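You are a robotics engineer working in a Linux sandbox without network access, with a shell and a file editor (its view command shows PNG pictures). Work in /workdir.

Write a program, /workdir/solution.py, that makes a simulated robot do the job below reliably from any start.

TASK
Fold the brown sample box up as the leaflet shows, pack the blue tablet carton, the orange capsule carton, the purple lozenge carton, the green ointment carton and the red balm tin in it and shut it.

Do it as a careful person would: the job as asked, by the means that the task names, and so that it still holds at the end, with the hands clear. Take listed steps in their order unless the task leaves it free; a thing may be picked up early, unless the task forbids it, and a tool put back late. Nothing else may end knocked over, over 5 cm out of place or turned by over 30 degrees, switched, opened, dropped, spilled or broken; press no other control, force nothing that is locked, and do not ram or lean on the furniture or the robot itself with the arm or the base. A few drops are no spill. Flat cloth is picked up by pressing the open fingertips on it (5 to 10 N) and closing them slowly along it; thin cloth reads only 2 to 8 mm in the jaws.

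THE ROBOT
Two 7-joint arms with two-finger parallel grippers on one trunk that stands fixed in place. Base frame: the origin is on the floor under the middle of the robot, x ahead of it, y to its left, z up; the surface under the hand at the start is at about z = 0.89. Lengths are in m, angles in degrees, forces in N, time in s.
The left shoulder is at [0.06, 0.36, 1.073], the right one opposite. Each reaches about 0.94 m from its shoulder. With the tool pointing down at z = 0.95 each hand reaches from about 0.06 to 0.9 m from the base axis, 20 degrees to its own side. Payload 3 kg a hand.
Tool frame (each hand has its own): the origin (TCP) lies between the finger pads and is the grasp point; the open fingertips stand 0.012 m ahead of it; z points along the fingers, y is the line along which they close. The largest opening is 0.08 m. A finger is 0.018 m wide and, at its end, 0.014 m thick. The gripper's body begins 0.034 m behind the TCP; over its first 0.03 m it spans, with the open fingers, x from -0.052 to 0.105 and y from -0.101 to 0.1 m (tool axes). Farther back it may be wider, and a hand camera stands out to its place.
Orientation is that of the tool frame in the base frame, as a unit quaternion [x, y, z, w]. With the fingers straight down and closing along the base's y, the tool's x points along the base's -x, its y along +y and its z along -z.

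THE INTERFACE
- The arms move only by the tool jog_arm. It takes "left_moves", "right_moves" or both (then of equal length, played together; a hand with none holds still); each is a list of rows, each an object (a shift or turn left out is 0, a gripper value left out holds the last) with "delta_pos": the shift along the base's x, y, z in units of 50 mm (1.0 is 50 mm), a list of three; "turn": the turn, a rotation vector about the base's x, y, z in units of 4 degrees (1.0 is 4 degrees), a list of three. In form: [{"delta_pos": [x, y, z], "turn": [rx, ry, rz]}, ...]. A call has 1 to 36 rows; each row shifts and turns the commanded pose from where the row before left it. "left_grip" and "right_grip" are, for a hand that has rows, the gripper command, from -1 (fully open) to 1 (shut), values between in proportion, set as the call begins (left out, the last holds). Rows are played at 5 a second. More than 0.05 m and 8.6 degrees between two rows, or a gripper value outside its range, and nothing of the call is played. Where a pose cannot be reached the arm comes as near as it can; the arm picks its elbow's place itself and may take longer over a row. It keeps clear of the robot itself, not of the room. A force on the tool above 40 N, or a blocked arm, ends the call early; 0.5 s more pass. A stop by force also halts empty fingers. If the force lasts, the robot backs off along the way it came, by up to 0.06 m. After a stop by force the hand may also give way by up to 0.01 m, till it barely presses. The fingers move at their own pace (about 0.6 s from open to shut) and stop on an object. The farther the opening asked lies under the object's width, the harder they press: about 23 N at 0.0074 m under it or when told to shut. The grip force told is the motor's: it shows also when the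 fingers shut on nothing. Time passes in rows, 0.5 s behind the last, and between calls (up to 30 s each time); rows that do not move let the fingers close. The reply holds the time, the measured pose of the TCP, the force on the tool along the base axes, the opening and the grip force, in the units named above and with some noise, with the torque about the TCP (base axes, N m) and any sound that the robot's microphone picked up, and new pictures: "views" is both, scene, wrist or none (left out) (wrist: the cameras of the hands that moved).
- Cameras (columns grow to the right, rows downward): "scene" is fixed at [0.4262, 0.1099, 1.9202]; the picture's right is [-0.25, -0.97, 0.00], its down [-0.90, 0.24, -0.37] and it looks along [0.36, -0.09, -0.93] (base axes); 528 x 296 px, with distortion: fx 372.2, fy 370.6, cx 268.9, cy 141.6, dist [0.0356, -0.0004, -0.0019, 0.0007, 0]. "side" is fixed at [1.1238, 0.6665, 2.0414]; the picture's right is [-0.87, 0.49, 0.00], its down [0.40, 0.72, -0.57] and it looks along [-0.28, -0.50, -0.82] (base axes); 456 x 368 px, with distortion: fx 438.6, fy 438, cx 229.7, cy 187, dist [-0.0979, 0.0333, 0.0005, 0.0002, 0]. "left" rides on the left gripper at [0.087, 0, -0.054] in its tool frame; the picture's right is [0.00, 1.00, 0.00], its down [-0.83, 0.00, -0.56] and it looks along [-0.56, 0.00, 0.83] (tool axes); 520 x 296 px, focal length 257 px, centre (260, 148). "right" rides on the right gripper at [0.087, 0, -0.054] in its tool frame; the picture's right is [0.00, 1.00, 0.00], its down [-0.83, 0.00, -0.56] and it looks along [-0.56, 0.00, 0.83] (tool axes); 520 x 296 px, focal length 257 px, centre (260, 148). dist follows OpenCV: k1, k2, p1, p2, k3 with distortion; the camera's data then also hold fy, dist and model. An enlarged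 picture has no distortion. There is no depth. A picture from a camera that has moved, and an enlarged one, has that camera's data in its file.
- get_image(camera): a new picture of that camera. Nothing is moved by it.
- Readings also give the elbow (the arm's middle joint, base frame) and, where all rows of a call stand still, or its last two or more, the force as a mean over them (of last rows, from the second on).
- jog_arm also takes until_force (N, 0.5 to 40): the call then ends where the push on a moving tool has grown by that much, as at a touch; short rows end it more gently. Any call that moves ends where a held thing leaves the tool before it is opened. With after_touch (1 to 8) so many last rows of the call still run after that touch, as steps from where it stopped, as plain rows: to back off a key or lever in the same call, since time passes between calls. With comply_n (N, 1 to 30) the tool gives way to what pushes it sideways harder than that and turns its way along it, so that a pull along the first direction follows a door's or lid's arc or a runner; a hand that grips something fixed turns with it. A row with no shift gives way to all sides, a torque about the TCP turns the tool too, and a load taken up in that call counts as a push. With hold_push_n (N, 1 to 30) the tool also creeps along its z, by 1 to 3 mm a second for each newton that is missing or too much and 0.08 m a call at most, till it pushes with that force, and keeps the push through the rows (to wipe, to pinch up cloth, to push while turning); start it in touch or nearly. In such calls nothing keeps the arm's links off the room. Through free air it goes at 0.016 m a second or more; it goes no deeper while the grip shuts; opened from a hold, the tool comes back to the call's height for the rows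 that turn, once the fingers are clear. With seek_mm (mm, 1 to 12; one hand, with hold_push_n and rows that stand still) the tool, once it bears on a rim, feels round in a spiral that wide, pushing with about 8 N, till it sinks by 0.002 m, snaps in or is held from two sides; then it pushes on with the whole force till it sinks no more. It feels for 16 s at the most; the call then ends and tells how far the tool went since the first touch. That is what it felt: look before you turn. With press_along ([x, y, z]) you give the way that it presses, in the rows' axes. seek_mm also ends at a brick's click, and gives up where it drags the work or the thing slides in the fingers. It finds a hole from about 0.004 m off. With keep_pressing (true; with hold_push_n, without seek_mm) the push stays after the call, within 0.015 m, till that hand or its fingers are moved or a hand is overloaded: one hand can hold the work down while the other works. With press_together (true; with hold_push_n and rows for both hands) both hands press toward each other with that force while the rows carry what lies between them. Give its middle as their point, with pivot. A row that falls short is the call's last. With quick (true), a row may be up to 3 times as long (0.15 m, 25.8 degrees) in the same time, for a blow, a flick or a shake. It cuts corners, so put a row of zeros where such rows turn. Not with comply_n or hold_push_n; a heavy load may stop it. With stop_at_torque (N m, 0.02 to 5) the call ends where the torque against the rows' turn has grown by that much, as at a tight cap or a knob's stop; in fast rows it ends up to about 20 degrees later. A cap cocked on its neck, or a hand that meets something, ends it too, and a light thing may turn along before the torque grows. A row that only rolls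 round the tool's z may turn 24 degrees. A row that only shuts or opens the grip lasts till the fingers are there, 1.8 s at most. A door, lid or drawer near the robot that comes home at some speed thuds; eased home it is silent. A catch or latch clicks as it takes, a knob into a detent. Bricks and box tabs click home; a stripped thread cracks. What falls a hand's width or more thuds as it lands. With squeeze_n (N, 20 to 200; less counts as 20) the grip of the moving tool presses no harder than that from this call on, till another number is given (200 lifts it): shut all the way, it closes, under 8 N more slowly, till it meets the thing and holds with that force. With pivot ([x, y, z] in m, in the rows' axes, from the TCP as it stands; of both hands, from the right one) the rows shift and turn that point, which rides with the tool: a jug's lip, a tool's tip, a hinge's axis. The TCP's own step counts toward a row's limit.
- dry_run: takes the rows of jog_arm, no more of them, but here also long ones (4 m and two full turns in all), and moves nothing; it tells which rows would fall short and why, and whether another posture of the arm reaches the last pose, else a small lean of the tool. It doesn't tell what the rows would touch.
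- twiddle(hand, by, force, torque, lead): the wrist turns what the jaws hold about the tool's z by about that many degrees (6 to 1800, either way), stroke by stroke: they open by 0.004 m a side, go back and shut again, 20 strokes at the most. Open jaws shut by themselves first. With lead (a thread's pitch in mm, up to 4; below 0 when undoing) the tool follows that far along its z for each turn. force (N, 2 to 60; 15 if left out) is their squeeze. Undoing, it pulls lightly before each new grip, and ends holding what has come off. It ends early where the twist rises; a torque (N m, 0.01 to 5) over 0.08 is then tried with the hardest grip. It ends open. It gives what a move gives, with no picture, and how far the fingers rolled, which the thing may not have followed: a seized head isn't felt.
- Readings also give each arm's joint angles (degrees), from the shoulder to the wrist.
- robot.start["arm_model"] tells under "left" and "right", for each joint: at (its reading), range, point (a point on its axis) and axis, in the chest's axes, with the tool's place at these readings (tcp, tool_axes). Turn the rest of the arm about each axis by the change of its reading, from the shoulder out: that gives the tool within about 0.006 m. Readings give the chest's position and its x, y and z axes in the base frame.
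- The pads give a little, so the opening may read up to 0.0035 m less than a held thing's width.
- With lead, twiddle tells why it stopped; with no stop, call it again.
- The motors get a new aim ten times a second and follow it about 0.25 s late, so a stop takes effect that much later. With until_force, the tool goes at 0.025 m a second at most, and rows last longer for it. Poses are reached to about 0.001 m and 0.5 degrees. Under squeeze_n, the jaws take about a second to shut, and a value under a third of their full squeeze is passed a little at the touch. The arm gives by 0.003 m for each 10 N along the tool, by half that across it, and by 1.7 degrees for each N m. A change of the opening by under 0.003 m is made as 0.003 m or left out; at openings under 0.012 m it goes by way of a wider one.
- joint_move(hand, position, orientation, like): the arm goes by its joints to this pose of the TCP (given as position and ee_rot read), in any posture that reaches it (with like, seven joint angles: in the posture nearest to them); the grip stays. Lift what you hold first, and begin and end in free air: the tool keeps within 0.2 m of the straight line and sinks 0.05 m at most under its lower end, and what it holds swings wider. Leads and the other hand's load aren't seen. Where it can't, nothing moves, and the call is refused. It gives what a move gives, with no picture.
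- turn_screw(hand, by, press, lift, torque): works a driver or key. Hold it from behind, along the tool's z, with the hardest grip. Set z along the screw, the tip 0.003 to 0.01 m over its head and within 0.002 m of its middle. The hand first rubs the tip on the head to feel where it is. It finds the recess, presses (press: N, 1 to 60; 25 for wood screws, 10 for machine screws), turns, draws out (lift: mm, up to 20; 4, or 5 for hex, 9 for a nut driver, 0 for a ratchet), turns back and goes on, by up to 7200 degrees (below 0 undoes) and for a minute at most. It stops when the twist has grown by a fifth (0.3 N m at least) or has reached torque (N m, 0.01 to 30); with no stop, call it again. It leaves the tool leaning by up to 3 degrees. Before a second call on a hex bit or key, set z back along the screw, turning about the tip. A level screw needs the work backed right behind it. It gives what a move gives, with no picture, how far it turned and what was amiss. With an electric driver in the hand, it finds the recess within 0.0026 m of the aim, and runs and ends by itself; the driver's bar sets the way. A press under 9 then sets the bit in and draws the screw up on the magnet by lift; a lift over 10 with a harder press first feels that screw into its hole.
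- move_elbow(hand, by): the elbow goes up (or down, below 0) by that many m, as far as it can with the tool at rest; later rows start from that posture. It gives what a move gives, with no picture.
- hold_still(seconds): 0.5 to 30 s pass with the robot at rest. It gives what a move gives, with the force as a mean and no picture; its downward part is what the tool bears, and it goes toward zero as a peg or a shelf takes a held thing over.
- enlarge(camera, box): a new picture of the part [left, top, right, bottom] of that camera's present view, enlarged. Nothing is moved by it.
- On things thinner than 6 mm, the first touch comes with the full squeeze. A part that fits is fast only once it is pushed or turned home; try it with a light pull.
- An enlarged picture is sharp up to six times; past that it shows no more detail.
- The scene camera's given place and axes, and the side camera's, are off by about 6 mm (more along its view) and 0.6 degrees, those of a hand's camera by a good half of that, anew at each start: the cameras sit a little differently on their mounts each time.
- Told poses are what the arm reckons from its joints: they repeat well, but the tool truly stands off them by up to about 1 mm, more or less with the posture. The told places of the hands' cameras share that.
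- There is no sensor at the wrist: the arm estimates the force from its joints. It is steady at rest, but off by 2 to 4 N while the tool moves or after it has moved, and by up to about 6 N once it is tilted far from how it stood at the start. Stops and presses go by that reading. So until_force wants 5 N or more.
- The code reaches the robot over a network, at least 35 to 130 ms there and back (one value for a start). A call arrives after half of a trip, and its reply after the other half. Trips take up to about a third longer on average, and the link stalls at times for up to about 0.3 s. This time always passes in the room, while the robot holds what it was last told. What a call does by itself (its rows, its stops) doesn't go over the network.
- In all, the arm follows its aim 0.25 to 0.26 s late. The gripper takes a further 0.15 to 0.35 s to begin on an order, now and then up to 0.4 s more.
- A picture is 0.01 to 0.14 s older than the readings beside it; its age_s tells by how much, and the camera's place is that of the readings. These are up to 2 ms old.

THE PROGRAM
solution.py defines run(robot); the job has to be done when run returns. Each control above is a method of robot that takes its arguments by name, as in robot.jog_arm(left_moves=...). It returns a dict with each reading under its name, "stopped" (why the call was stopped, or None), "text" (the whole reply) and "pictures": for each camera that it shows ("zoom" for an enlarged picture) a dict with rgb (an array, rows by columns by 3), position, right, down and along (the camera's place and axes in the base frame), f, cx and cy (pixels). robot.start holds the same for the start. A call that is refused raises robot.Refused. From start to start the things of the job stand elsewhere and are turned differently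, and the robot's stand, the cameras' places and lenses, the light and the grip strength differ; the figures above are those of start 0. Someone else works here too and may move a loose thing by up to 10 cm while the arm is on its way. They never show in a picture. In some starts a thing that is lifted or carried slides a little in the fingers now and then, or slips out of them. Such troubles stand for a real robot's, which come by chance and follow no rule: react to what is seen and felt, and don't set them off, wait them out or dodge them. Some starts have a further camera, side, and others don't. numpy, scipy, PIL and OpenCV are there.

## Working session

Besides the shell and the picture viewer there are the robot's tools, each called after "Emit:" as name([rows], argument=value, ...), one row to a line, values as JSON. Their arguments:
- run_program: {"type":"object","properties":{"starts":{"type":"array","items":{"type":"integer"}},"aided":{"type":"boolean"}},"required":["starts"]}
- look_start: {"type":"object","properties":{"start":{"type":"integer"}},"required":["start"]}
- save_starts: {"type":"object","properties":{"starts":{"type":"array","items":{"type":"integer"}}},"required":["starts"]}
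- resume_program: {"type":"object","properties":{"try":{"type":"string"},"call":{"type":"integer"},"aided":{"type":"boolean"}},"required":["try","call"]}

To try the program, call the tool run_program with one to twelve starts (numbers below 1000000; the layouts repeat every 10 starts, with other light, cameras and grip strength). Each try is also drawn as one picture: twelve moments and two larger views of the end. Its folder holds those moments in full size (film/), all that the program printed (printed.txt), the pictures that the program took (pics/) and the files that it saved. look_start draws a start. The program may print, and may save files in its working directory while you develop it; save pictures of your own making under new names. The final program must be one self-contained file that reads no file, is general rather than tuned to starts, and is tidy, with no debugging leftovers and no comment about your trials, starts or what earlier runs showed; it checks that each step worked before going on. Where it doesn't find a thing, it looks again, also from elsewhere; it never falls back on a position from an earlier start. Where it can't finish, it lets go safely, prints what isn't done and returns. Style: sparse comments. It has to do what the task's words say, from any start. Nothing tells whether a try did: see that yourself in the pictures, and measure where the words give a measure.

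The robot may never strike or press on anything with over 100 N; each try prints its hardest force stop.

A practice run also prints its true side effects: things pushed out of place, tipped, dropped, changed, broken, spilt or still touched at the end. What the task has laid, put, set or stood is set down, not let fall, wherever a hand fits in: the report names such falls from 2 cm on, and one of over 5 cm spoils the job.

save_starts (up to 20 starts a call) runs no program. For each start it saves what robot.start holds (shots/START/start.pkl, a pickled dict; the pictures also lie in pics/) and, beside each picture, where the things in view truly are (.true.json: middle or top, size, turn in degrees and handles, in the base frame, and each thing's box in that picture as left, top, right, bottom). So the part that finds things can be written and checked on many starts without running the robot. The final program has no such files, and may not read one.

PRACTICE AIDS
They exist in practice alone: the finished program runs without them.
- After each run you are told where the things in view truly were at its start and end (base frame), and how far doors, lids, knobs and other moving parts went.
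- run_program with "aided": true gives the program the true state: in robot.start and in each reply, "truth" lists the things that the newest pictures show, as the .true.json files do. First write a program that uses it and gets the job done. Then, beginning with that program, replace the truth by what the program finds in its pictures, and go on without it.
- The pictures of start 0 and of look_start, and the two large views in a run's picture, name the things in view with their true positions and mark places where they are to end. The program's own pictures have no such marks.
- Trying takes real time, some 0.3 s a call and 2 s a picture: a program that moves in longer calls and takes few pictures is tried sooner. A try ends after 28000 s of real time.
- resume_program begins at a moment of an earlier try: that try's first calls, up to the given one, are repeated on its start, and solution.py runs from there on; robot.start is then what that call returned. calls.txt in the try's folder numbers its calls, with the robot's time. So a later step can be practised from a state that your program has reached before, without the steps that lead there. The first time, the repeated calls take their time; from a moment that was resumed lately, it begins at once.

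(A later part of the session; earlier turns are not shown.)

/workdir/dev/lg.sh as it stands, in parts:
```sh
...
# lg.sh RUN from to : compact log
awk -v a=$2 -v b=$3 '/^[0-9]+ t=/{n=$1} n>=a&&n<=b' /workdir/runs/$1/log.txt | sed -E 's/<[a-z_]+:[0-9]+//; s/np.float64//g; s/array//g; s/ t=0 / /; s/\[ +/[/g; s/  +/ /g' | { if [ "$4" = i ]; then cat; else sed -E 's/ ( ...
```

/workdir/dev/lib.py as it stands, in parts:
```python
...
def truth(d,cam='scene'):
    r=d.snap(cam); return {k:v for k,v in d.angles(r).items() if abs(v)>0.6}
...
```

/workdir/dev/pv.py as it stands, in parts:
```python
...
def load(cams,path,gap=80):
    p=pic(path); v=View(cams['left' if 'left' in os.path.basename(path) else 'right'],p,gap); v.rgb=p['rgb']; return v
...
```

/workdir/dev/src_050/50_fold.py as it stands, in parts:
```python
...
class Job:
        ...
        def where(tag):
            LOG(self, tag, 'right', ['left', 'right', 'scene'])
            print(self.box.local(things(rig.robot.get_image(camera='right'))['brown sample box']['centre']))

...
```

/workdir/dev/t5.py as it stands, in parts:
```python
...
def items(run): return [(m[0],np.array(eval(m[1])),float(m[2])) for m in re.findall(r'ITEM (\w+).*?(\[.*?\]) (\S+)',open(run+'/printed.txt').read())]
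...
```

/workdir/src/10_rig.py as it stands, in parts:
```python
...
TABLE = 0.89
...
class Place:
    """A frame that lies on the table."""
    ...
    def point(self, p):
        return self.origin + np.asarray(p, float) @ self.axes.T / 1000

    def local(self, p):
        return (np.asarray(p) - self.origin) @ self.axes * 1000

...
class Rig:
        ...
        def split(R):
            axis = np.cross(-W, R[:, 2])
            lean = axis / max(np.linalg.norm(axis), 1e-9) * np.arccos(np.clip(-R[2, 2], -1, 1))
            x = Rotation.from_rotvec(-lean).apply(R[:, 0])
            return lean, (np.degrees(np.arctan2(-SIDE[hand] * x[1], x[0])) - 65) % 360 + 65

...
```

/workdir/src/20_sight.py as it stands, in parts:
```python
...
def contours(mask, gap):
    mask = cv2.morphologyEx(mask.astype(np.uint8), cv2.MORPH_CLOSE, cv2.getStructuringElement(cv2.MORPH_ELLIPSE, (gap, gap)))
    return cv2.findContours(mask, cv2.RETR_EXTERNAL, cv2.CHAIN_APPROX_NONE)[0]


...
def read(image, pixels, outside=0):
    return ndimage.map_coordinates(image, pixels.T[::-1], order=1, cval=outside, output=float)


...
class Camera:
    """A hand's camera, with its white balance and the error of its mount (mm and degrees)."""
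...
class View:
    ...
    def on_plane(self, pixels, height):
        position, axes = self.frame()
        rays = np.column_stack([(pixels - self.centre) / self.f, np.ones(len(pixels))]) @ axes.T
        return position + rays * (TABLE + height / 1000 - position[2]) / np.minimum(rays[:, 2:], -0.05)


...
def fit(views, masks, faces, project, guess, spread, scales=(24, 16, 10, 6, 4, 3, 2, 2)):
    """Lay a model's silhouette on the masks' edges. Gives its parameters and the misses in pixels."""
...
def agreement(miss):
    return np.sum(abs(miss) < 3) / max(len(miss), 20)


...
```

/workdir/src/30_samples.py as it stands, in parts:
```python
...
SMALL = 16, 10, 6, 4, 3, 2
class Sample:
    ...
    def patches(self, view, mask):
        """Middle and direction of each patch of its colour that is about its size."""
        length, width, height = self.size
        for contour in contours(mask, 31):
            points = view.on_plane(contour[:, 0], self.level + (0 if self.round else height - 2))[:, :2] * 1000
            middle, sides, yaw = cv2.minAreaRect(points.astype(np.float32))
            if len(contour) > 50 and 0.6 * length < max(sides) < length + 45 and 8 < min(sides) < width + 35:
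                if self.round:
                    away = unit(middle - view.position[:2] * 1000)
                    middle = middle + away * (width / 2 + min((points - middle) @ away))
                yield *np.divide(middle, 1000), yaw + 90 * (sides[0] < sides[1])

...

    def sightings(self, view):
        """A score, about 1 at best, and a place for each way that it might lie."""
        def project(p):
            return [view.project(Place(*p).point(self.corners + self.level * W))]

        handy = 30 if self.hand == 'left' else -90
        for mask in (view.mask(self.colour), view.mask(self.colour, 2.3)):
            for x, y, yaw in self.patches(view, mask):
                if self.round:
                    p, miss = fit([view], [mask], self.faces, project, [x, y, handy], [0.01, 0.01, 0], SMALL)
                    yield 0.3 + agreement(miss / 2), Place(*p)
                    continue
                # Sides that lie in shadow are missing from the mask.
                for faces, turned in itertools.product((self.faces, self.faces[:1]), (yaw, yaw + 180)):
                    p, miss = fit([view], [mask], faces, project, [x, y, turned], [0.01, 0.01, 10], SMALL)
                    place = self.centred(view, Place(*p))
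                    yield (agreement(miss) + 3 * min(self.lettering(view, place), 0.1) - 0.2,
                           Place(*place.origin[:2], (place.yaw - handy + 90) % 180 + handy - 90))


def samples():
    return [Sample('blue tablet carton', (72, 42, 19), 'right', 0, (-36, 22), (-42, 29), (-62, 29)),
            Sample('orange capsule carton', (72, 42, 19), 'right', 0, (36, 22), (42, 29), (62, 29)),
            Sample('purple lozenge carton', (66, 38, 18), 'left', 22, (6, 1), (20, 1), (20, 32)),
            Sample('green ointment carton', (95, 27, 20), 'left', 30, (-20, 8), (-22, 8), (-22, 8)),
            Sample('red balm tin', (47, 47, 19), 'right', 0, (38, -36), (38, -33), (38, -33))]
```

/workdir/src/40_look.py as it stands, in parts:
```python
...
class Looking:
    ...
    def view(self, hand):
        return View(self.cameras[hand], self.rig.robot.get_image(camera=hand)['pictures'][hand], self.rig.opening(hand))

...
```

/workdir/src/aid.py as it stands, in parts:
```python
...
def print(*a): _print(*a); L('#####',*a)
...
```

```bash
cd /workdir; cat > dev/pn.py <<'EOF'
import sys,glob,os,re
def pics(run):
    """call number -> picture file"""
    fs=sorted((f for f in glob.glob(f'/workdir/runs/{run}/pics/*.png') if not os.path.basename(f).startswith('000')),key=lambda f:int(os.path.basename(f).split('_')[0]))
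    ns=[int(l.split()[0]) for l in open(f'/workdir/runs/{run}/log.txt') if ' PIC ' in l]
    return dict(zip(ns,fs))
if __name__=='__main__':
    import cv2,numpy as np
    ims=[]
    for a in sys.argv[2:]:
        r,ns=a.split(':')
        P=pics(r)
        for n in ns.split(','):
            im=cv2.imread(P[int(n)]); cv2.putText(im,r[-2:]+':'+n,(3,14),0,.5,(0,0,255),1); ims.append(im)
    c=int(sys.argv[1]); ims+=[ims[0]*0]*(-len(ims)%c)
    cv2.imwrite('/workdir/view/s.png',np.vstack([np.hstack(ims[i:i+c]) for i in range(0,len(ims),c)]))
EOF
python3 dev/pn.py 3 051_start44:381,383,403,420,428,430,436,442,414
```

```text
(no output)
```

View /workdir/view/s.png

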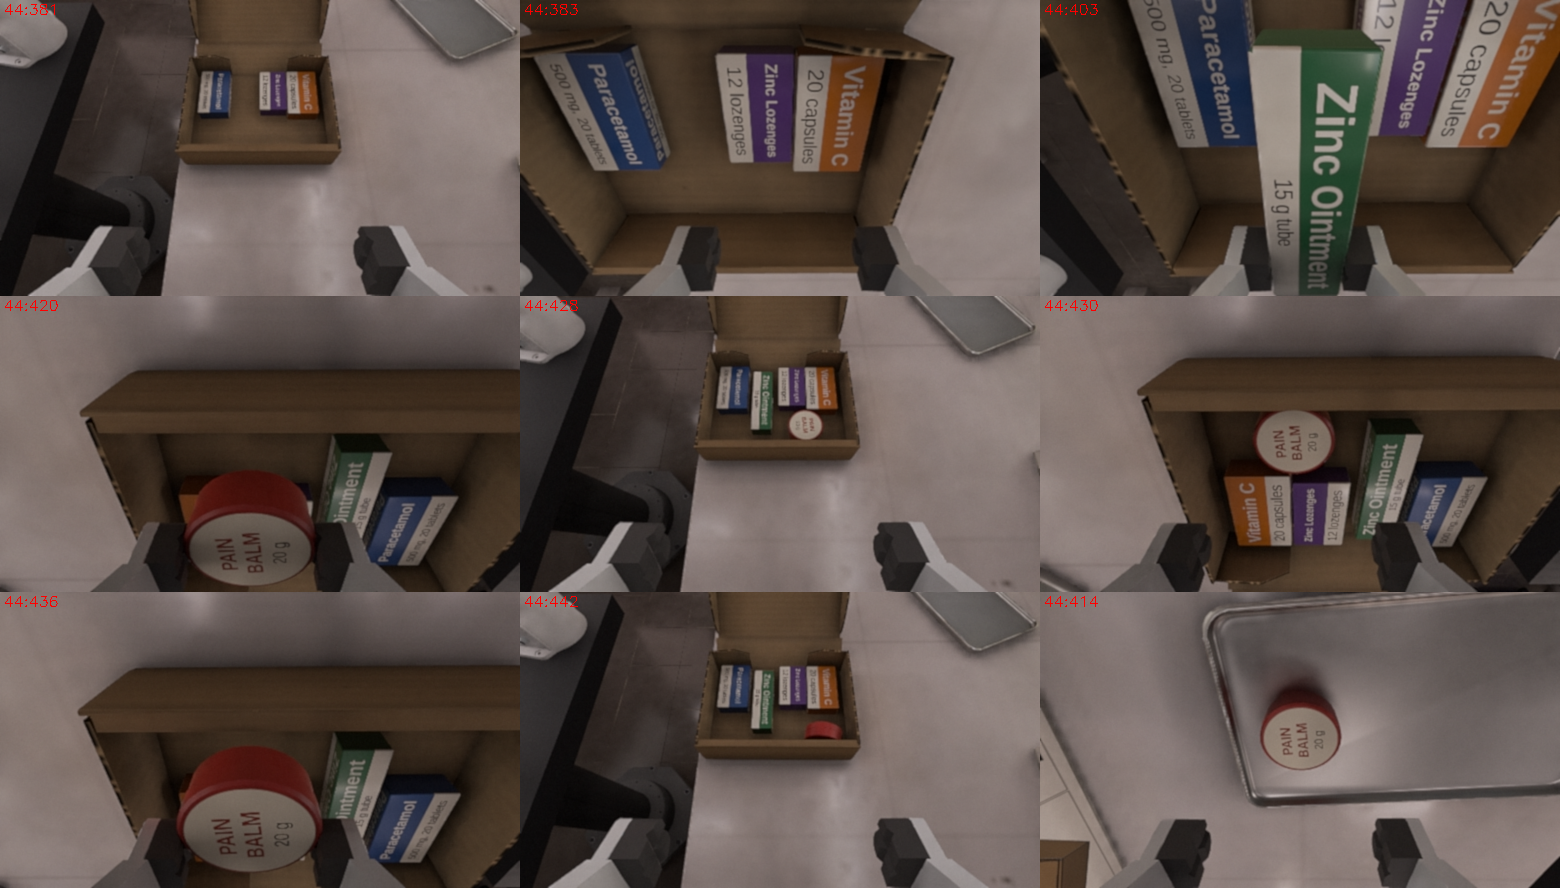

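```bash
cd /workdir; for s in 40 41; do n=$(grep -n "LOOK" runs/051_start$s/log.txt | awk -F: '/flap=/{print $1; exit}'); sed -n "$((n-30)),$((n))p" runs/051_start$s/log.txt | sed -E 's/<[a-z_]+:[0-9]+//; s/np.float64//g; s/array//g; s/ t=0 / /; s/\[ +/[/g; s/  +/ /g; s/ (blu|ora|pur|gre|red)\[[^]]*\]-?[0-9]+(T[0-9.]+)?//g' | cut -c1-170; echo; done
```

```text
 overhang n=95 beyond=0.00 on=1.00
225 confirm:613 PIC right ns=89 fs=89 nbe=86 fbe=84 BOX [0.1 -0.9] 0
 overhang n=57 beyond=0.00 on=0.75
226 t=508 press:694 | R [-60.3 224.4 14.2] F[-1 0 0] o0.0 g32
227 t=510 press:696 | R [-60.5 224.6 9.4] F[-1 -1 20] o0.0 g32
228 t=511 press:698 | R [-60.6 225.4 9.4] F[-1 0 23] o0.0 g31
229 t=512 press:694 | L [44.6 262.9 8.1] F[0 -1 -1] o79.5 g0
230 t=513 press:696 | L [44. 263.9 1.3] F[-2 1 15] o79.0 g0
231 t=514 press:698 | L [43.9 263.9 1.3] F[0 1 21] o79.0 g0
232 t=515 fold_panel:778 | L [44. 263.1 1.3] F[-3 7 22] o67.8 g18
233 t=516 fold_panel:779 | L [44.3 263.9 1.4] F[-4 9 23] o66.4 g17
234 t=518 fold_panel:786 | L [44.5 262.7 8.6] F[-4 11 21] o64.7 g19
235 t=519 fold_panel:787 | L [44.3 258.7 14.7] F[0 0 0] o59.1 g0
236 t=521 fold_panel:788 | L [44.8 263.9 16.2] F[0 0 -1] o80.1 g0
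237 t=522 fold_panel:793 | L [44.6 264. 2.7] F[-1 0 0] o80.1 g0
238 t=524 fold_panel:794 | L [45.6 247.7 22.1] F[0 0 0] o80.1 g0
239 t=526 fold_panel:793 | L [44.8 263.6 2.3] F[0 0 0] o80.1 g0
240 t=529 fold_panel:794 | L [46.2 225.4 34.2] F[1 5 3] o80.1 g0
241 t=532 fold_panel:795 | L [46.3 216.7 32.8] F[0 4 2] o80.1 g0
242 t=543 fold_panel:796 | L [46.4 216.6 32.7] F[0 3 1] o80.1 g0 | R [-60.7 225.5 9.3] F[0 1 21] o0.0 g32
243 t=545 fold_panel:797 | L [45.6 238.3 67.6] F[-1 1 -1] o80.1 g0
244 t=546 let_go:712 | R [-61.4 223.8 9.9] F[-2 2 2] o0.0 g32
245 t=548 let_go:713 | R [-103.9 223. 75. ] F[-2 0 -1] o0.0 g32
246 t=555 look:582 | L [9.5 296.4 207.6] F[1 1 -2] o80.1 g0 | R [-26.3 -88. 205.1] F[-2 1 -1] o79.8 g0
247 t=558 look:582 | L [-0.8 312.2 224.9] F[1 1 0] o80.1 g0 | R [-1.4 -189.1 225.4] F[-2 1 -1] o79.8 g0
248 look:582 PIC left fs=89 nfe=90 ffe=90 front=89 top=89 inner=90 flap=45 BOX [-16.9 -10. ] -4
249 look:582 PIC right fs=89 nfe=90 ffe=90 front=89 top=89 inner=90 flap=45 BOX [-16.9 -10. ] -4
 settle 0.89
250 t=563 straighten:160 | L [-5.2 320.4 224.5] F[1 1 0] o80.1 g0 | R [28.5 -179.5 225.1] F[-1 1 -1] o79.8 g0
251 t=565 straighten:160 | L [-5.3 320.3 224.5] F[0 1 0] o80.1 g0 | R [28.7 -179.8 225.8] F[-2 -1 -1] o79.8 g0
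LOOK [0.6083 -0.0857] -4.3 true at (([0.8, -2.2]), (0.3)) front=83 top=90 inner=90 flap=45 ns=88 nfe=86 nbe=85 fs=89 ffe=86 fbe=89

199 confirm:613 PIC left ns=89 nbe=84 fbe=85 BOX [0.6 -1.3] 0
 overhang n=98 beyond=0.00 on=1.00
200 confirm:613 PIC right ns=89 nbe=84 fbe=85 BOX [0.6 -1.3] 0
 overhang n=59 beyond=0.00 on=0.78
201 t=481 press:694 | R [-59.3 223.5 13.8] F[0 -1 1] o0.0 g34
202 t=482 press:696 | R [-59.5 223.7 10.3] F[-1 -4 21] o0.0 g34
203 t=483 press:698 | R [-59.4 223.7 10.2] F[-2 -5 25] o0.0 g34
204 t=484 press:694 | L [44.2 262.8 8.3] F[2 -4 0] o79.6 g0
205 t=486 press:696 | L [44.2 263.3 1.7] F[-3 1 18] o79.6 g0
206 t=486 press:698 | L [44.2 263.3 1.6] F[-4 2 23] o79.6 g0
207 t=488 fold_panel:778 | L [44.3 261.9 1.7] F[-3 5 20] o68.0 g14
208 t=489 fold_panel:779 | L [44.6 263. 1.6] F[-3 8 22] o66.0 g13
209 t=491 fold_panel:786 | L [44.7 262.1 9.2] F[-4 10 18] o63.2 g17
210 t=492 fold_panel:787 | L [44.7 258.8 15.6] F[0 -1 0] o57.6 g0
211 t=493 fold_panel:788 | L [44.6 264.4 16.8] F[-1 -2 -1] o79.6 g0
212 t=495 fold_panel:793 | L [45.4 263. 3. ] F[0 -2 0] o79.6 g0
213 t=497 fold_panel:794 | L [45.9 249.4 20.8] F[-2 5 -2] o80.0 g2
214 t=499 fold_panel:793 | L [45.9 263.2 2.8] F[0 -2 3] o79.6 g1
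215 t=503 fold_panel:794 | L [46.3 223.9 32.2] F[2 2 3] o80.0 g2
216 t=505 fold_panel:795 | L [46.8 215.1 30.7] F[-1 3 2] o80.0 g2
217 t=516 fold_panel:796 | L [46.8 215.3 30.8] F[1 2 1] o80.0 g2 | R [-59.1 223.7 10.2] F[-2 -5 25] o0.0 g34
218 t=519 fold_panel:797 | L [46. 237.6 65.9] F[-1 -2 0] o79.6 g0
219 t=520 let_go:712 | R [-60.4 223.6 10.4] F[0 0 6] o0.0 g34
220 t=521 let_go:713 | R [-103.5 223.2 75.1] F[-1 1 1] o0.0 g34
221 t=530 look:582 | L [9.2 294.8 207.3] F[2 -1 -2] o79.6 g0 | R [-25.8 -87.2 205.2] F[1 -2 -1] o80.0 g0
222 t=532 look:582 | L [-0.6 311.2 225.3] F[2 0 -2] o79.6 g0 | R [-0.1 -188.5 224.8] F[0 -2 -2] o80.0 g0
223 look:582 PIC left nfe=90 ffe=90 front=89 top=89 inner=90 flap=54 BOX [-3.4 -2.3] -1
224 look:582 PIC right nfe=90 ffe=90 front=89 top=89 inner=90 flap=54 BOX [-3.4 -2.3] -1
 settle 0.91
225 t=537 straighten:160 | L [-1. 312.4 225.2] F[1 -2 -1] o79.6 g0 | R [6.2 -187.5 225. ] F[1 -3 -1] o80.0 g0
LOOK [0.6213 -0.0797] -1.2 true at (([0.7, -1.3]), (0.2)) front=88 top=90 inner=90 flap=54 ns=88 nfe=86 nbe=87 fs=90 ffe=87 fbe=86
```

```bash
cd /workdir; python3 - <<'EOF'
p='src/30_samples.py'; s=open(p).read()
s=s.replace('''        for contour in contours(mask, 31):
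            points = view.on_plane(contour[:, 0], self.level + (0 if self.round else height - 2))[:, :2] * 1000
            middle, sides, yaw = cv2.minAreaRect(points.astype(np.float32))
            if len(contour) > 50 and 0.6''','''        pieces = [contour[:, 0] for contour in contours(mask, 31) if len(contour) > 25]
        pieces = sorted(pieces, key=len)[-5:]
        # Glare may cut a patch in two.
        for pixels in pieces + [np.vstack(pair) for pair in itertools.combinations(pieces, 2)]:
            points = view.on_plane(pixels, self.level + (0 if self.round else height - 2))[:, :2] * 1000
            middle, sides, yaw = cv2.minAreaRect(points.astype(np.float32))
            if len(pixels) > 50 and 0.6''')
s=s.replace('''    def sightings(self, view):''','''    def label(self, view, place):
        """How plainly a pale disc in a red rim shows near that place, and where."""
        u, v = np.mgrid[-44:44.1:0.5, -44:44.1:0.5]
        pixels = view.project(place.point(np.column_stack([u.ravel(), v.ravel(), np.full(u.size, self.level + self.size[2])])))
        red, green, _ = (read(channel, pixels).reshape(u.shape) for channel in cv2.split(view.image))
        redness = np.clip((red - green) / (red + green + 0.1), 0, 0.25).astype(np.float32)
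        radius = np.hypot(u, v)[40:-40, 40:-40] / self.size[0] * 2
        rim, disc = abs(radius - 0.96) < 0.04, abs(radius - 0.82) < 0.06
        match = cv2.matchTemplate(redness, (rim / rim.sum() - disc / disc.sum()).astype(np.float32), cv2.TM_CCORR)
        _, best, _, (j, i) = cv2.minMaxLoc(match)
        return best, Place(*place.point([i / 2 - 20, j / 2 - 20, 0])[:2], place.yaw)

    def sightings(self, view):''')
s=s.replace('''                    p, miss = fit([view], [mask], self.faces, project, [x, y, handy], [0.01, 0.01, 0], SMALL)
                    yield 0.3 + agreement(miss / 2), Place(*p)
''','''                    p, miss = fit([view], [mask], self.faces, project, [x, y, -180], [0.01, 0.01, 0], SMALL)
                    yield 0.6 * agreement(miss / 2) + 0.2, Place(*p)
                    contrast, place = self.label(view, Place(*p))
                    yield 10 * contrast, place
''')
open(p,'w').write(s)
EOF
cat > dev/t7.py <<'EOF'
exec(open('/workdir/dev/pv.py').read())
sys.path.insert(0,'dev'); from pn import pics
def cases(run):
    P=pics(run); A={n:T for n,c,T in pickle.load(open(f'runs/{run}/truth.pkl','rb'))}
    st=pickle.load(open(sorted(glob.glob(f'runs/{run}/state_*'))[-1],'rb'))
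    cams={}
    for h,(w,e) in st[3].items(): cams[h]=Camera(); cams[h].white,cams[h].error=w,e
    who={int(l.split()[0]):l.split()[2] for l in open(f'runs/{run}/log.txt') if ' PIC ' in l}
    for n,f in P.items():
        if n in A: yield n,who[n],f,cams,A[n]
if __name__=='__main__':
  for run in sys.argv[2:]:
    for n,who,f,cams,T in cases(run):
        if who.startswith('confirm') or who.startswith('calib') or 'calib' in who: continue
        v=None
        for it in samples():
            t=T.get(it.name)
            if not t or it.colour not in sys.argv[1] or t['tilt']: continue
            c=np.array(t['centre']); inbox=np.linalg.norm(c[:2]-T['brown sample box']['centre'][:2])<0.1 if 'brown sample box' in T else False
            if who.startswith('look') and not (inbox and 'right' in f): continue
            v=v or load(cams,f); px=v.project(c[None])[0]
            if not(60<px[0]<980 and 40<px[1]<440) or (who.startswith('hover') and abs(px[0]-520)>150): continue
            it.level=round((c[2]-TABLE)*1000-it.size[2]/2)
            R=sorted(it.sightings(v),key=lambda r:-r[0])
            print(run[-2:],n,who[:5],it.colour,'IN' if inbox else '',' '.join('%.2f%s'%(s,p.local(c)[:2].round(1)) for s,p in R[:4]))
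EOF
python3 dev/t7.py red 051_start4{0,1,2,3,4,5,6,7}
```

```text
40 32 find: red  0.55[-4.8  1.3] 0.55[-4.7  1.3] 0.53[0.8 1.3] 0.38[8.7 2.8]
41 8 find: red  0.48[-2.9  2.5] 0.48[-3.3  2.3] 0.44[2.2 1.8] 0.32[11.1  3. ]
42 14 find: red  0.80[-0.9 -0.2] 0.80[-0.9 -0.3] 0.60[3.6 0.3] 0.38[11.1  1.7]
43 8 find: red  0.64[-1.9  1. ] 0.64[-1.9  0.8] 0.55[3.1 1.3] 0.42[8.6 1.5]
44 8 find: red  0.74[-1.2  0.6] 0.54[4.3 0.6]
44 414 hover red  1.26[ 0.4 -0.3] 1.26[ 0.1 -0.2] 1.26[ 0.4 -0.2] 1.26[ 0.4 -0.2]
44 428 look: red IN 0.91[0.3 1.9] 0.91[0.3 1.9] 0.91[0.5 1.6] 0.64[0.  4.6]
44 430 hover red IN 1.93[0.1 1.2] 1.91[-0.1  1. ] 1.91[-0.1  1. ] 0.52[ 0.4 11.5]
47 8 find: red  0.80[0.5 0.6] 0.80[0.1 0.8] 0.53[4.5 1.1] 0.41[10.6  3.3]
```

```bash
cd /workdir; python3 dev/t7.py blue,orange,purple,green 051_start4{0,1,4,5,6} | cut -c1-130
```

```text
40 32 find: blue  0.89[1.7 2.3] 0.89[1.7 2.3] 0.89[2.1 2.3] 0.89[2.1 2.3]
40 32 find: orange  0.88[1.8 2.6] 0.88[1.8 2.6] 0.62[ 1.8 10.2] 0.40[ 250.9 -138.8]
40 34 find: purple  0.72[-0.3 -1.6] 0.68[-0.3 13.7] 0.66[-0.5 -1.5] 0.66[-0.2 -1.7]
40 34 find: green  0.86[ 0.8 -0.5] 0.81[ 0.5 -0.6] 0.74[ 1.4 10.3] 0.36[1.9 9.9]
40 36 hover purple  0.99[-0.6 -3. ] 0.99[-0.6 -3. ] 0.70[-0.6 12.2] 0.70[-0.6 12.2]
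40 46 hover green  0.90[-1.1 -2.1] 0.90[-1.1 -2.1] 0.78[-19.5  -2. ] 0.78[-19.5  -2. ]
40 48 hover green  0.98[-0.3 -2. ] 0.98[-0.3 -2. ] 0.71[-0.3  8.8] 0.71[-0.3  8.8]
40 326 hover blue  0.81[0.6 2.1] 0.80[0.4 2.2] 0.59[  0.2 -14.6] 0.28[ 0.5 -5.7]
40 343 look: blue IN 0.89[1.6 0.1] 0.80[  1.6 -16.7] 0.75[1.8 0.2] 0.72[2.  1.6]
40 345 hover orange  0.93[1.1 1.7] 0.92[0.9 1.6] 0.85[1.2 1.7] 0.84[1.1 1.7]
40 355 look: blue IN 0.89[ 1.7 -0.3] 0.77[1.6 0.3] 0.76[  1.  -16.8] 0.70[1.8 1.6]
40 357 hover orange  1.04[1.1 1.9] 1.00[1.  2.1] 0.92[1. 2.] 0.77[  0.1 -14.8]
40 359 hover orange  0.91[0.5 2.3] 0.87[0.6 2.2] 0.87[0.7 2.1] 0.85[0.4 2.2]
40 376 look: blue IN 0.85[ 1.3 -0.4] 0.80[  0.8 -17.4] 0.78[ 1.4 -0.2] 0.73[  1.  -16.7]
40 376 look: orange IN 0.74[ 0.1 -0.9] 0.74[ 0.1 -0.8] 0.69[  0.1 -17.6] 0.59[  0.2 -18.7]
40 379 hover purple  1.07[-0.3 -2.2] 0.94[-0.1 -2.3] 0.89[-0.3 -2.2] 0.79[-0.2 13. ]
40 399 look: blue IN 0.91[ 1.7 -0.3] 0.80[ 1.6 -0.1] 0.80[  1.2 -17.1] 0.73[1.7 0.9]
40 399 look: orange IN 0.79[ 0.  -0.8] 0.79[ 0.1 -0.7] 0.69[  0.  -17.6] 0.59[  0.1 -18.7]
40 399 look: purple IN 0.91[ 0.4 15.6] 0.90[ 0.2 15.4] 0.86[-0.2  0.2] 0.85[-0.   0.4]
40 401 hover orange IN 0.29[-104.8   87.1] 0.27[-79.2 112. ] 0.27[-0.8 -3.5] 0.24[-124.6   14.1]
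40 401 hover purple IN 1.01[-0.4 16. ] 1.01[-1.4  0.8] 0.96[-0.7 15.8] 0.96[-1.2  0.6]
40 409 look: blue IN 0.81[1.5 0.2] 0.75[ 1.9 -0.2] 0.71[1.6 1.7] 0.69[  1.  -16.8]
40 409 look: orange IN 0.76[ 0.6 -0.6] 0.76[ 0.8 -0.8] 0.69[  0.6 -17.5] 0.59[  0.8 -18.7]
40 409 look: purple IN 0.89[-0.4 14.4] 0.88[-0.  14.1] 0.86[-0.7 -0.8] 0.86[-0.6 -1.1]
41 8 find: blue  0.90[2.1 0.4] 0.90[2.1 0.4] 0.83[  2.2 -16.3] 0.36[  2. -16.]
41 8 find: orange  0.83[ 2.2 -0.4] 0.83[ 2.2 -0.4] 0.66[1.9 5.9] 0.40[  1.1 -11.5]
41 10 find: purple  0.76[-0.1 -1.6] 0.71[ 0.  -1.9] 0.69[-0.2 13.6] 0.50[-0.  13.3]
41 10 find: green  0.84[ 0.2 -1.8] 0.83[ 0.2 -1.5] 0.74[0.7 9.3] 0.18[ 0.8 10. ]
41 12 hover purple  1.10[-0.4 -0.6] 1.10[-0.4 -0.6] 1.00[-0.3 -0.5] 1.00[-0.3 -0.5]
41 22 hover green  1.05[-0.1 -0.6] 1.05[-0.1 -0.6] 0.94[-0.5 -0.6] 0.94[-0.5 -0.6]
41 302 hover blue  1.01[0.4 0.6] 0.89[0.5 0.5] 0.81[0.4 0.5] 0.79[0.4 0.7]
41 319 look: blue IN 0.87[0.6 0.6] 0.80[  0.6 -16.2] 0.77[0.8 0.6] 0.69[  0.8 -16.4]
41 321 hover orange  1.07[1.1 0.4] 0.95[0.9 0.3] 0.95[0.9 0.3] 0.87[0.9 0.3]
41 329 look: blue IN 0.89[0.6 0.4] 0.80[  0.7 -16.3] 0.77[0.8 1.6] 0.75[0.8 0.8]
41 333 hover orange  0.95[1.6 1.6] 0.94[1.5 1.5] 0.91[1.5 1.6] 0.79[1.4 1.5]
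41 350 look: blue IN 0.85[1.  0.2] 0.75[1.2 0.4] 0.73[  1.3 -16.3] 0.68[0.8 1.7]
41 350 look: orange IN 0.78[0.7 0.2] 0.77[ 1.  -0.2] 0.69[  1.1 -16.8] 0.58[  1.1 -17.8]
41 353 hover purple  0.93[-0.5 -0.2] 0.93[-0.7 -0.2] 0.90[-0.8 -0.2] 0.88[-0.8 -0.2]
41 373 look: blue IN 0.82[1.2 0.1] 0.79[1.2 0. ] 0.74[1.2 1.6] 0.73[  1.1 -16.5]
41 373 look: orange IN 0.80[ 0.4 -0.1] 0.76[ 0.7 -0.4] 0.69[  0.6 -16.9] 0.58[  0.6 -18.5]
41 373 look: purple IN 0.87[-0.6  0.3] 0.87[-0.5  0.4] 0.86[-0.4 15.2] 0.86[-0.5 15.3]
41 376 hover green  1.10[-0.6 -0.2] 1.10[-0.6 -0.2] 1.10[-0.8 -0.2] 1.10[-0.8 -0.2]
41 393 look: blue IN 0.78[  1.  -16.9] 0.76[ 1.2 -0.1] 0.76[ 1.3 -0.1] 0.73[1.2 1.3]
41 393 look: orange IN 0.78[ 0.2 -0. ] 0.77[ 0.5 -0.1] 0.69[  0.4 -16.8] 0.56[  0.4 -17.7]
41 393 look: purple IN 0.87[-0.7  0.1] 0.83[-0.4 15.2] 0.83[-0.7 -0.1] 0.76[-0.3 15.3]
41 393 look: green IN 0.96[-0.7 -0.3] 0.81[-0.8 10.7] 0.81[-1.  -0.4] 0.58[-0.7 -0.4]
41 399 look: blue IN 0.90[0.9 0. ] 0.79[ 1.1 -0. ] 0.79[  0.9 -16.9] 0.78[0.6 1.1]
41 399 look: orange IN 0.75[ 0.6 -0.1] 0.75[ 0.4 -0.1] 0.69[  0.6 -16.7] 0.58[  1.1 -18.2]
41 399 look: purple IN 0.89[-0.7  0.1] 0.88[-0.6 15.1] 0.81[-0.5 -0. ] 0.80[-0.4 15.2]
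41 399 look: green IN 0.94[-0.7 -0.5] 0.81[-0.7 10.3] 0.77[-0.9 -0.5] 0.63[-0.7 -0.1]
41 404 look: blue IN 0.88[ 1.1 -0.2] 0.82[  1. -17.] 0.77[ 0.7 -0.3] 0.71[  1.  -16.9]
41 404 look: orange IN 0.76[-0.   0.1] 0.75[ 0.4 -0.1] 0.73[  0.  -16.8] 0.56[  0.5 -17.8]
41 404 look: purple IN 0.86[-0.1 15.4] 0.86[-0.1 -0.2] 0.86[-0.1 15. ] 0.82[-0.2  0.1]
41 404 look: green IN 0.91[-0.2 -0.5] 0.80[-0.2 10.4] 0.76[-0.4 -0.6] 0.62[-0.2 10.4]
44 8 find: blue  0.95[ 1.4 -0.5] 0.95[ 1.4 -0.5] 0.95[ 1.4 -0.5] 0.95[ 1.4 -0.5]
44 8 find: orange  0.91[0.9 0.2] 0.91[ 0.8 -0.1] 0.35[0.9 7.4] 0.22[-529.3 -250.7]
44 10 find: purple  0.75[-0.5  1.2] 0.71[-0.8  1.2] 0.67[-0.9 16.3] 0.53[-0.4  0.8]
44 10 find: green  0.86[-0.5  1.5] 0.81[-0.7  1.4] 0.69[ 0.2 11.8] 0.27[ 0.6 10. ]
44 12 hover purple  1.10[-0.3  0.1] 1.10[-0.3  0.1] 0.82[-0.3 15.3] 0.82[-0.3 15.3]
44 22 hover green  1.05[-0.1  0.4] 0.95[-0.1  0.4] 0.75[ 0.4 11.2] 0.69[-11.3   0.4]
44 322 hover blue  0.95[-0.3  0.1] 0.89[-0.2  0.1] 0.84[-0.2  0. ] 0.80[-0.4  0.1]
44 339 look: blue IN 0.82[-0.2 -1.7] 0.81[ 0.  -0.4] 0.78[-0.3 -1.4] 0.69[ -0.7 -18.5]
44 341 hover orange  1.03[ 0.  -0.1] 0.95[-0.3 -0.2] 0.85[-0.  -0.2] 0.77[-0.  -0.2]
44 358 look: blue IN 0.84[-0.5 -1.8] 0.76[ -0.6 -18.4] 0.75[-0.4 -0.3] 0.74[-0.2 -1.9]
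44 358 look: orange IN 0.79[-0. -2.] 0.78[-0.3 -1.9] 0.69[ -0.3 -18.8] 0.61[ -0.2 -20. ]
44 361 hover purple  0.95[-1.3  0. ] 0.95[-1.3 -0.1] 0.90[-1.2 -0. ] 0.87[-1.3 -0.1]
44 381 look: blue IN 0.84[-0.2 -1.4] 0.80[ -0.1 -18.2] 0.76[-0.1  0.1] 0.74[-0.  -1.3]
44 381 look: orange IN 0.78[ 0.  -1.6] 0.78[ 0.3 -1.6] 0.69[  0.  -18.6] 0.61[  0.3 -19.8]
44 381 look: purple IN 0.90[-0.7 15.7] 0.90[0.3 0.7] 0.86[-0.5 15.9] 0.83[0.1 0.6]
44 383 hover orange IN 0.89[-0.1  0.3] 0.68[0.  0.3] 0.51[  0.6 -16.5] 0.39[ 48.5 133.2]
44 383 hover purple IN 0.97[ 1.1 15.2] 0.97[ 0.6 -0. ] 0.95[ 1.  15.4] 0.95[0.5 0.2]
44 391 look: blue IN 0.85[ 0.1 -1.5] 0.77[ 0.1 -0.4] 0.76[ -0.4 -18.3] 0.74[-0.1 -1.6]
44 391 look: orange IN 0.78[-0.1 -1.6] 0.78[ 0.  -1.8] 0.69[  0.1 -18.5] 0.58[  0.4 -19.4]
44 391 look: purple IN 0.92[-0.   0.7] 0.92[0.1 0.8] 0.91[-1.  15.9] 0.90[-0.9 16. ]
44 394 hover green  1.09[-1.7 -0.3] 1.09[-1.7 -0.3] 1.08[-1.8 -0.4] 1.08[-1.8 -0.4]
44 411 look: blue IN 0.92[-0.3 -1.7] 0.82[-0.2 -1.7] 0.78[-0.1 -0.3] 0.78[ -0.3 -18.5]
44 411 look: orange IN 0.77[ 0.3 -1.6] 0.77[ 0.3 -1.5] 0.69[  0.4 -18.3] 0.59[  0.3 -19.6]
44 411 look: purple IN 0.88[0.5 0.5] 0.88[0.7 0.7] 0.87[-0.2 15.9] 0.87[-0.  15.6]
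44 411 look: green IN 0.96[0.2 1.7] 0.80[ 0.6 12.5] 0.75[-0.   1.3] 0.57[-0.1  1.7]
44 428 look: blue IN 0.90[-0.5 -1.7] 0.82[ -0.6 -18.4] 0.79[-0.5 -0.1] 0.77[-0.3 -1.5]
44 428 look: orange IN 0.76[ 0.4 -1.7] 0.69[ -0.  -18.2] 0.64[ 0.2 -1.5] 0.61[  0.3 -19.8]
44 428 look: purple IN 0.85[-0.  15.5] 0.85[ 0.1 15.6] 0.85[0.6 0.4] 0.84[0.8 0.3]
44 428 look: green IN 0.99[0.1 0.7] 0.80[-0.2 11.6] 0.75[-0.1  0.4] 0.66[-0.1  0.6]
44 430 hover orange IN 0.91[-0.3 -0. ] 0.66[-0.6 -0.1] 0.65[ -0.3 -16.8] 0.47[-71.9  36.8]
44 430 hover purple IN 0.98[ 1.  -0.1] 0.97[ 0.3 15.4] 0.96[0.7 0.2] 0.96[ 0.5 15.2]
44 442 look: blue IN 0.91[-0.4 -1. ] 0.91[-0.7 -1.5] 0.82[ -1.  -18.1] 0.82[ -1.  -18.1]
44 442 look: orange IN 0.79[-0.1 -1.6] 0.69[ -0.2 -18.5] 0.62[-0.1 -1.8] 0.62[ -0.1 -19.8]
44 442 look: purple IN 0.87[-0.6 15.5] 0.85[-0.   0.5] 0.83[-0.4 15.8] 0.81[0.1 0.6]
44 442 look: green IN 0.99[0.5 1. ] 0.80[ 0.6 12. ] 0.78[0.3 0.8] 0.66[0.3 0.8]
```

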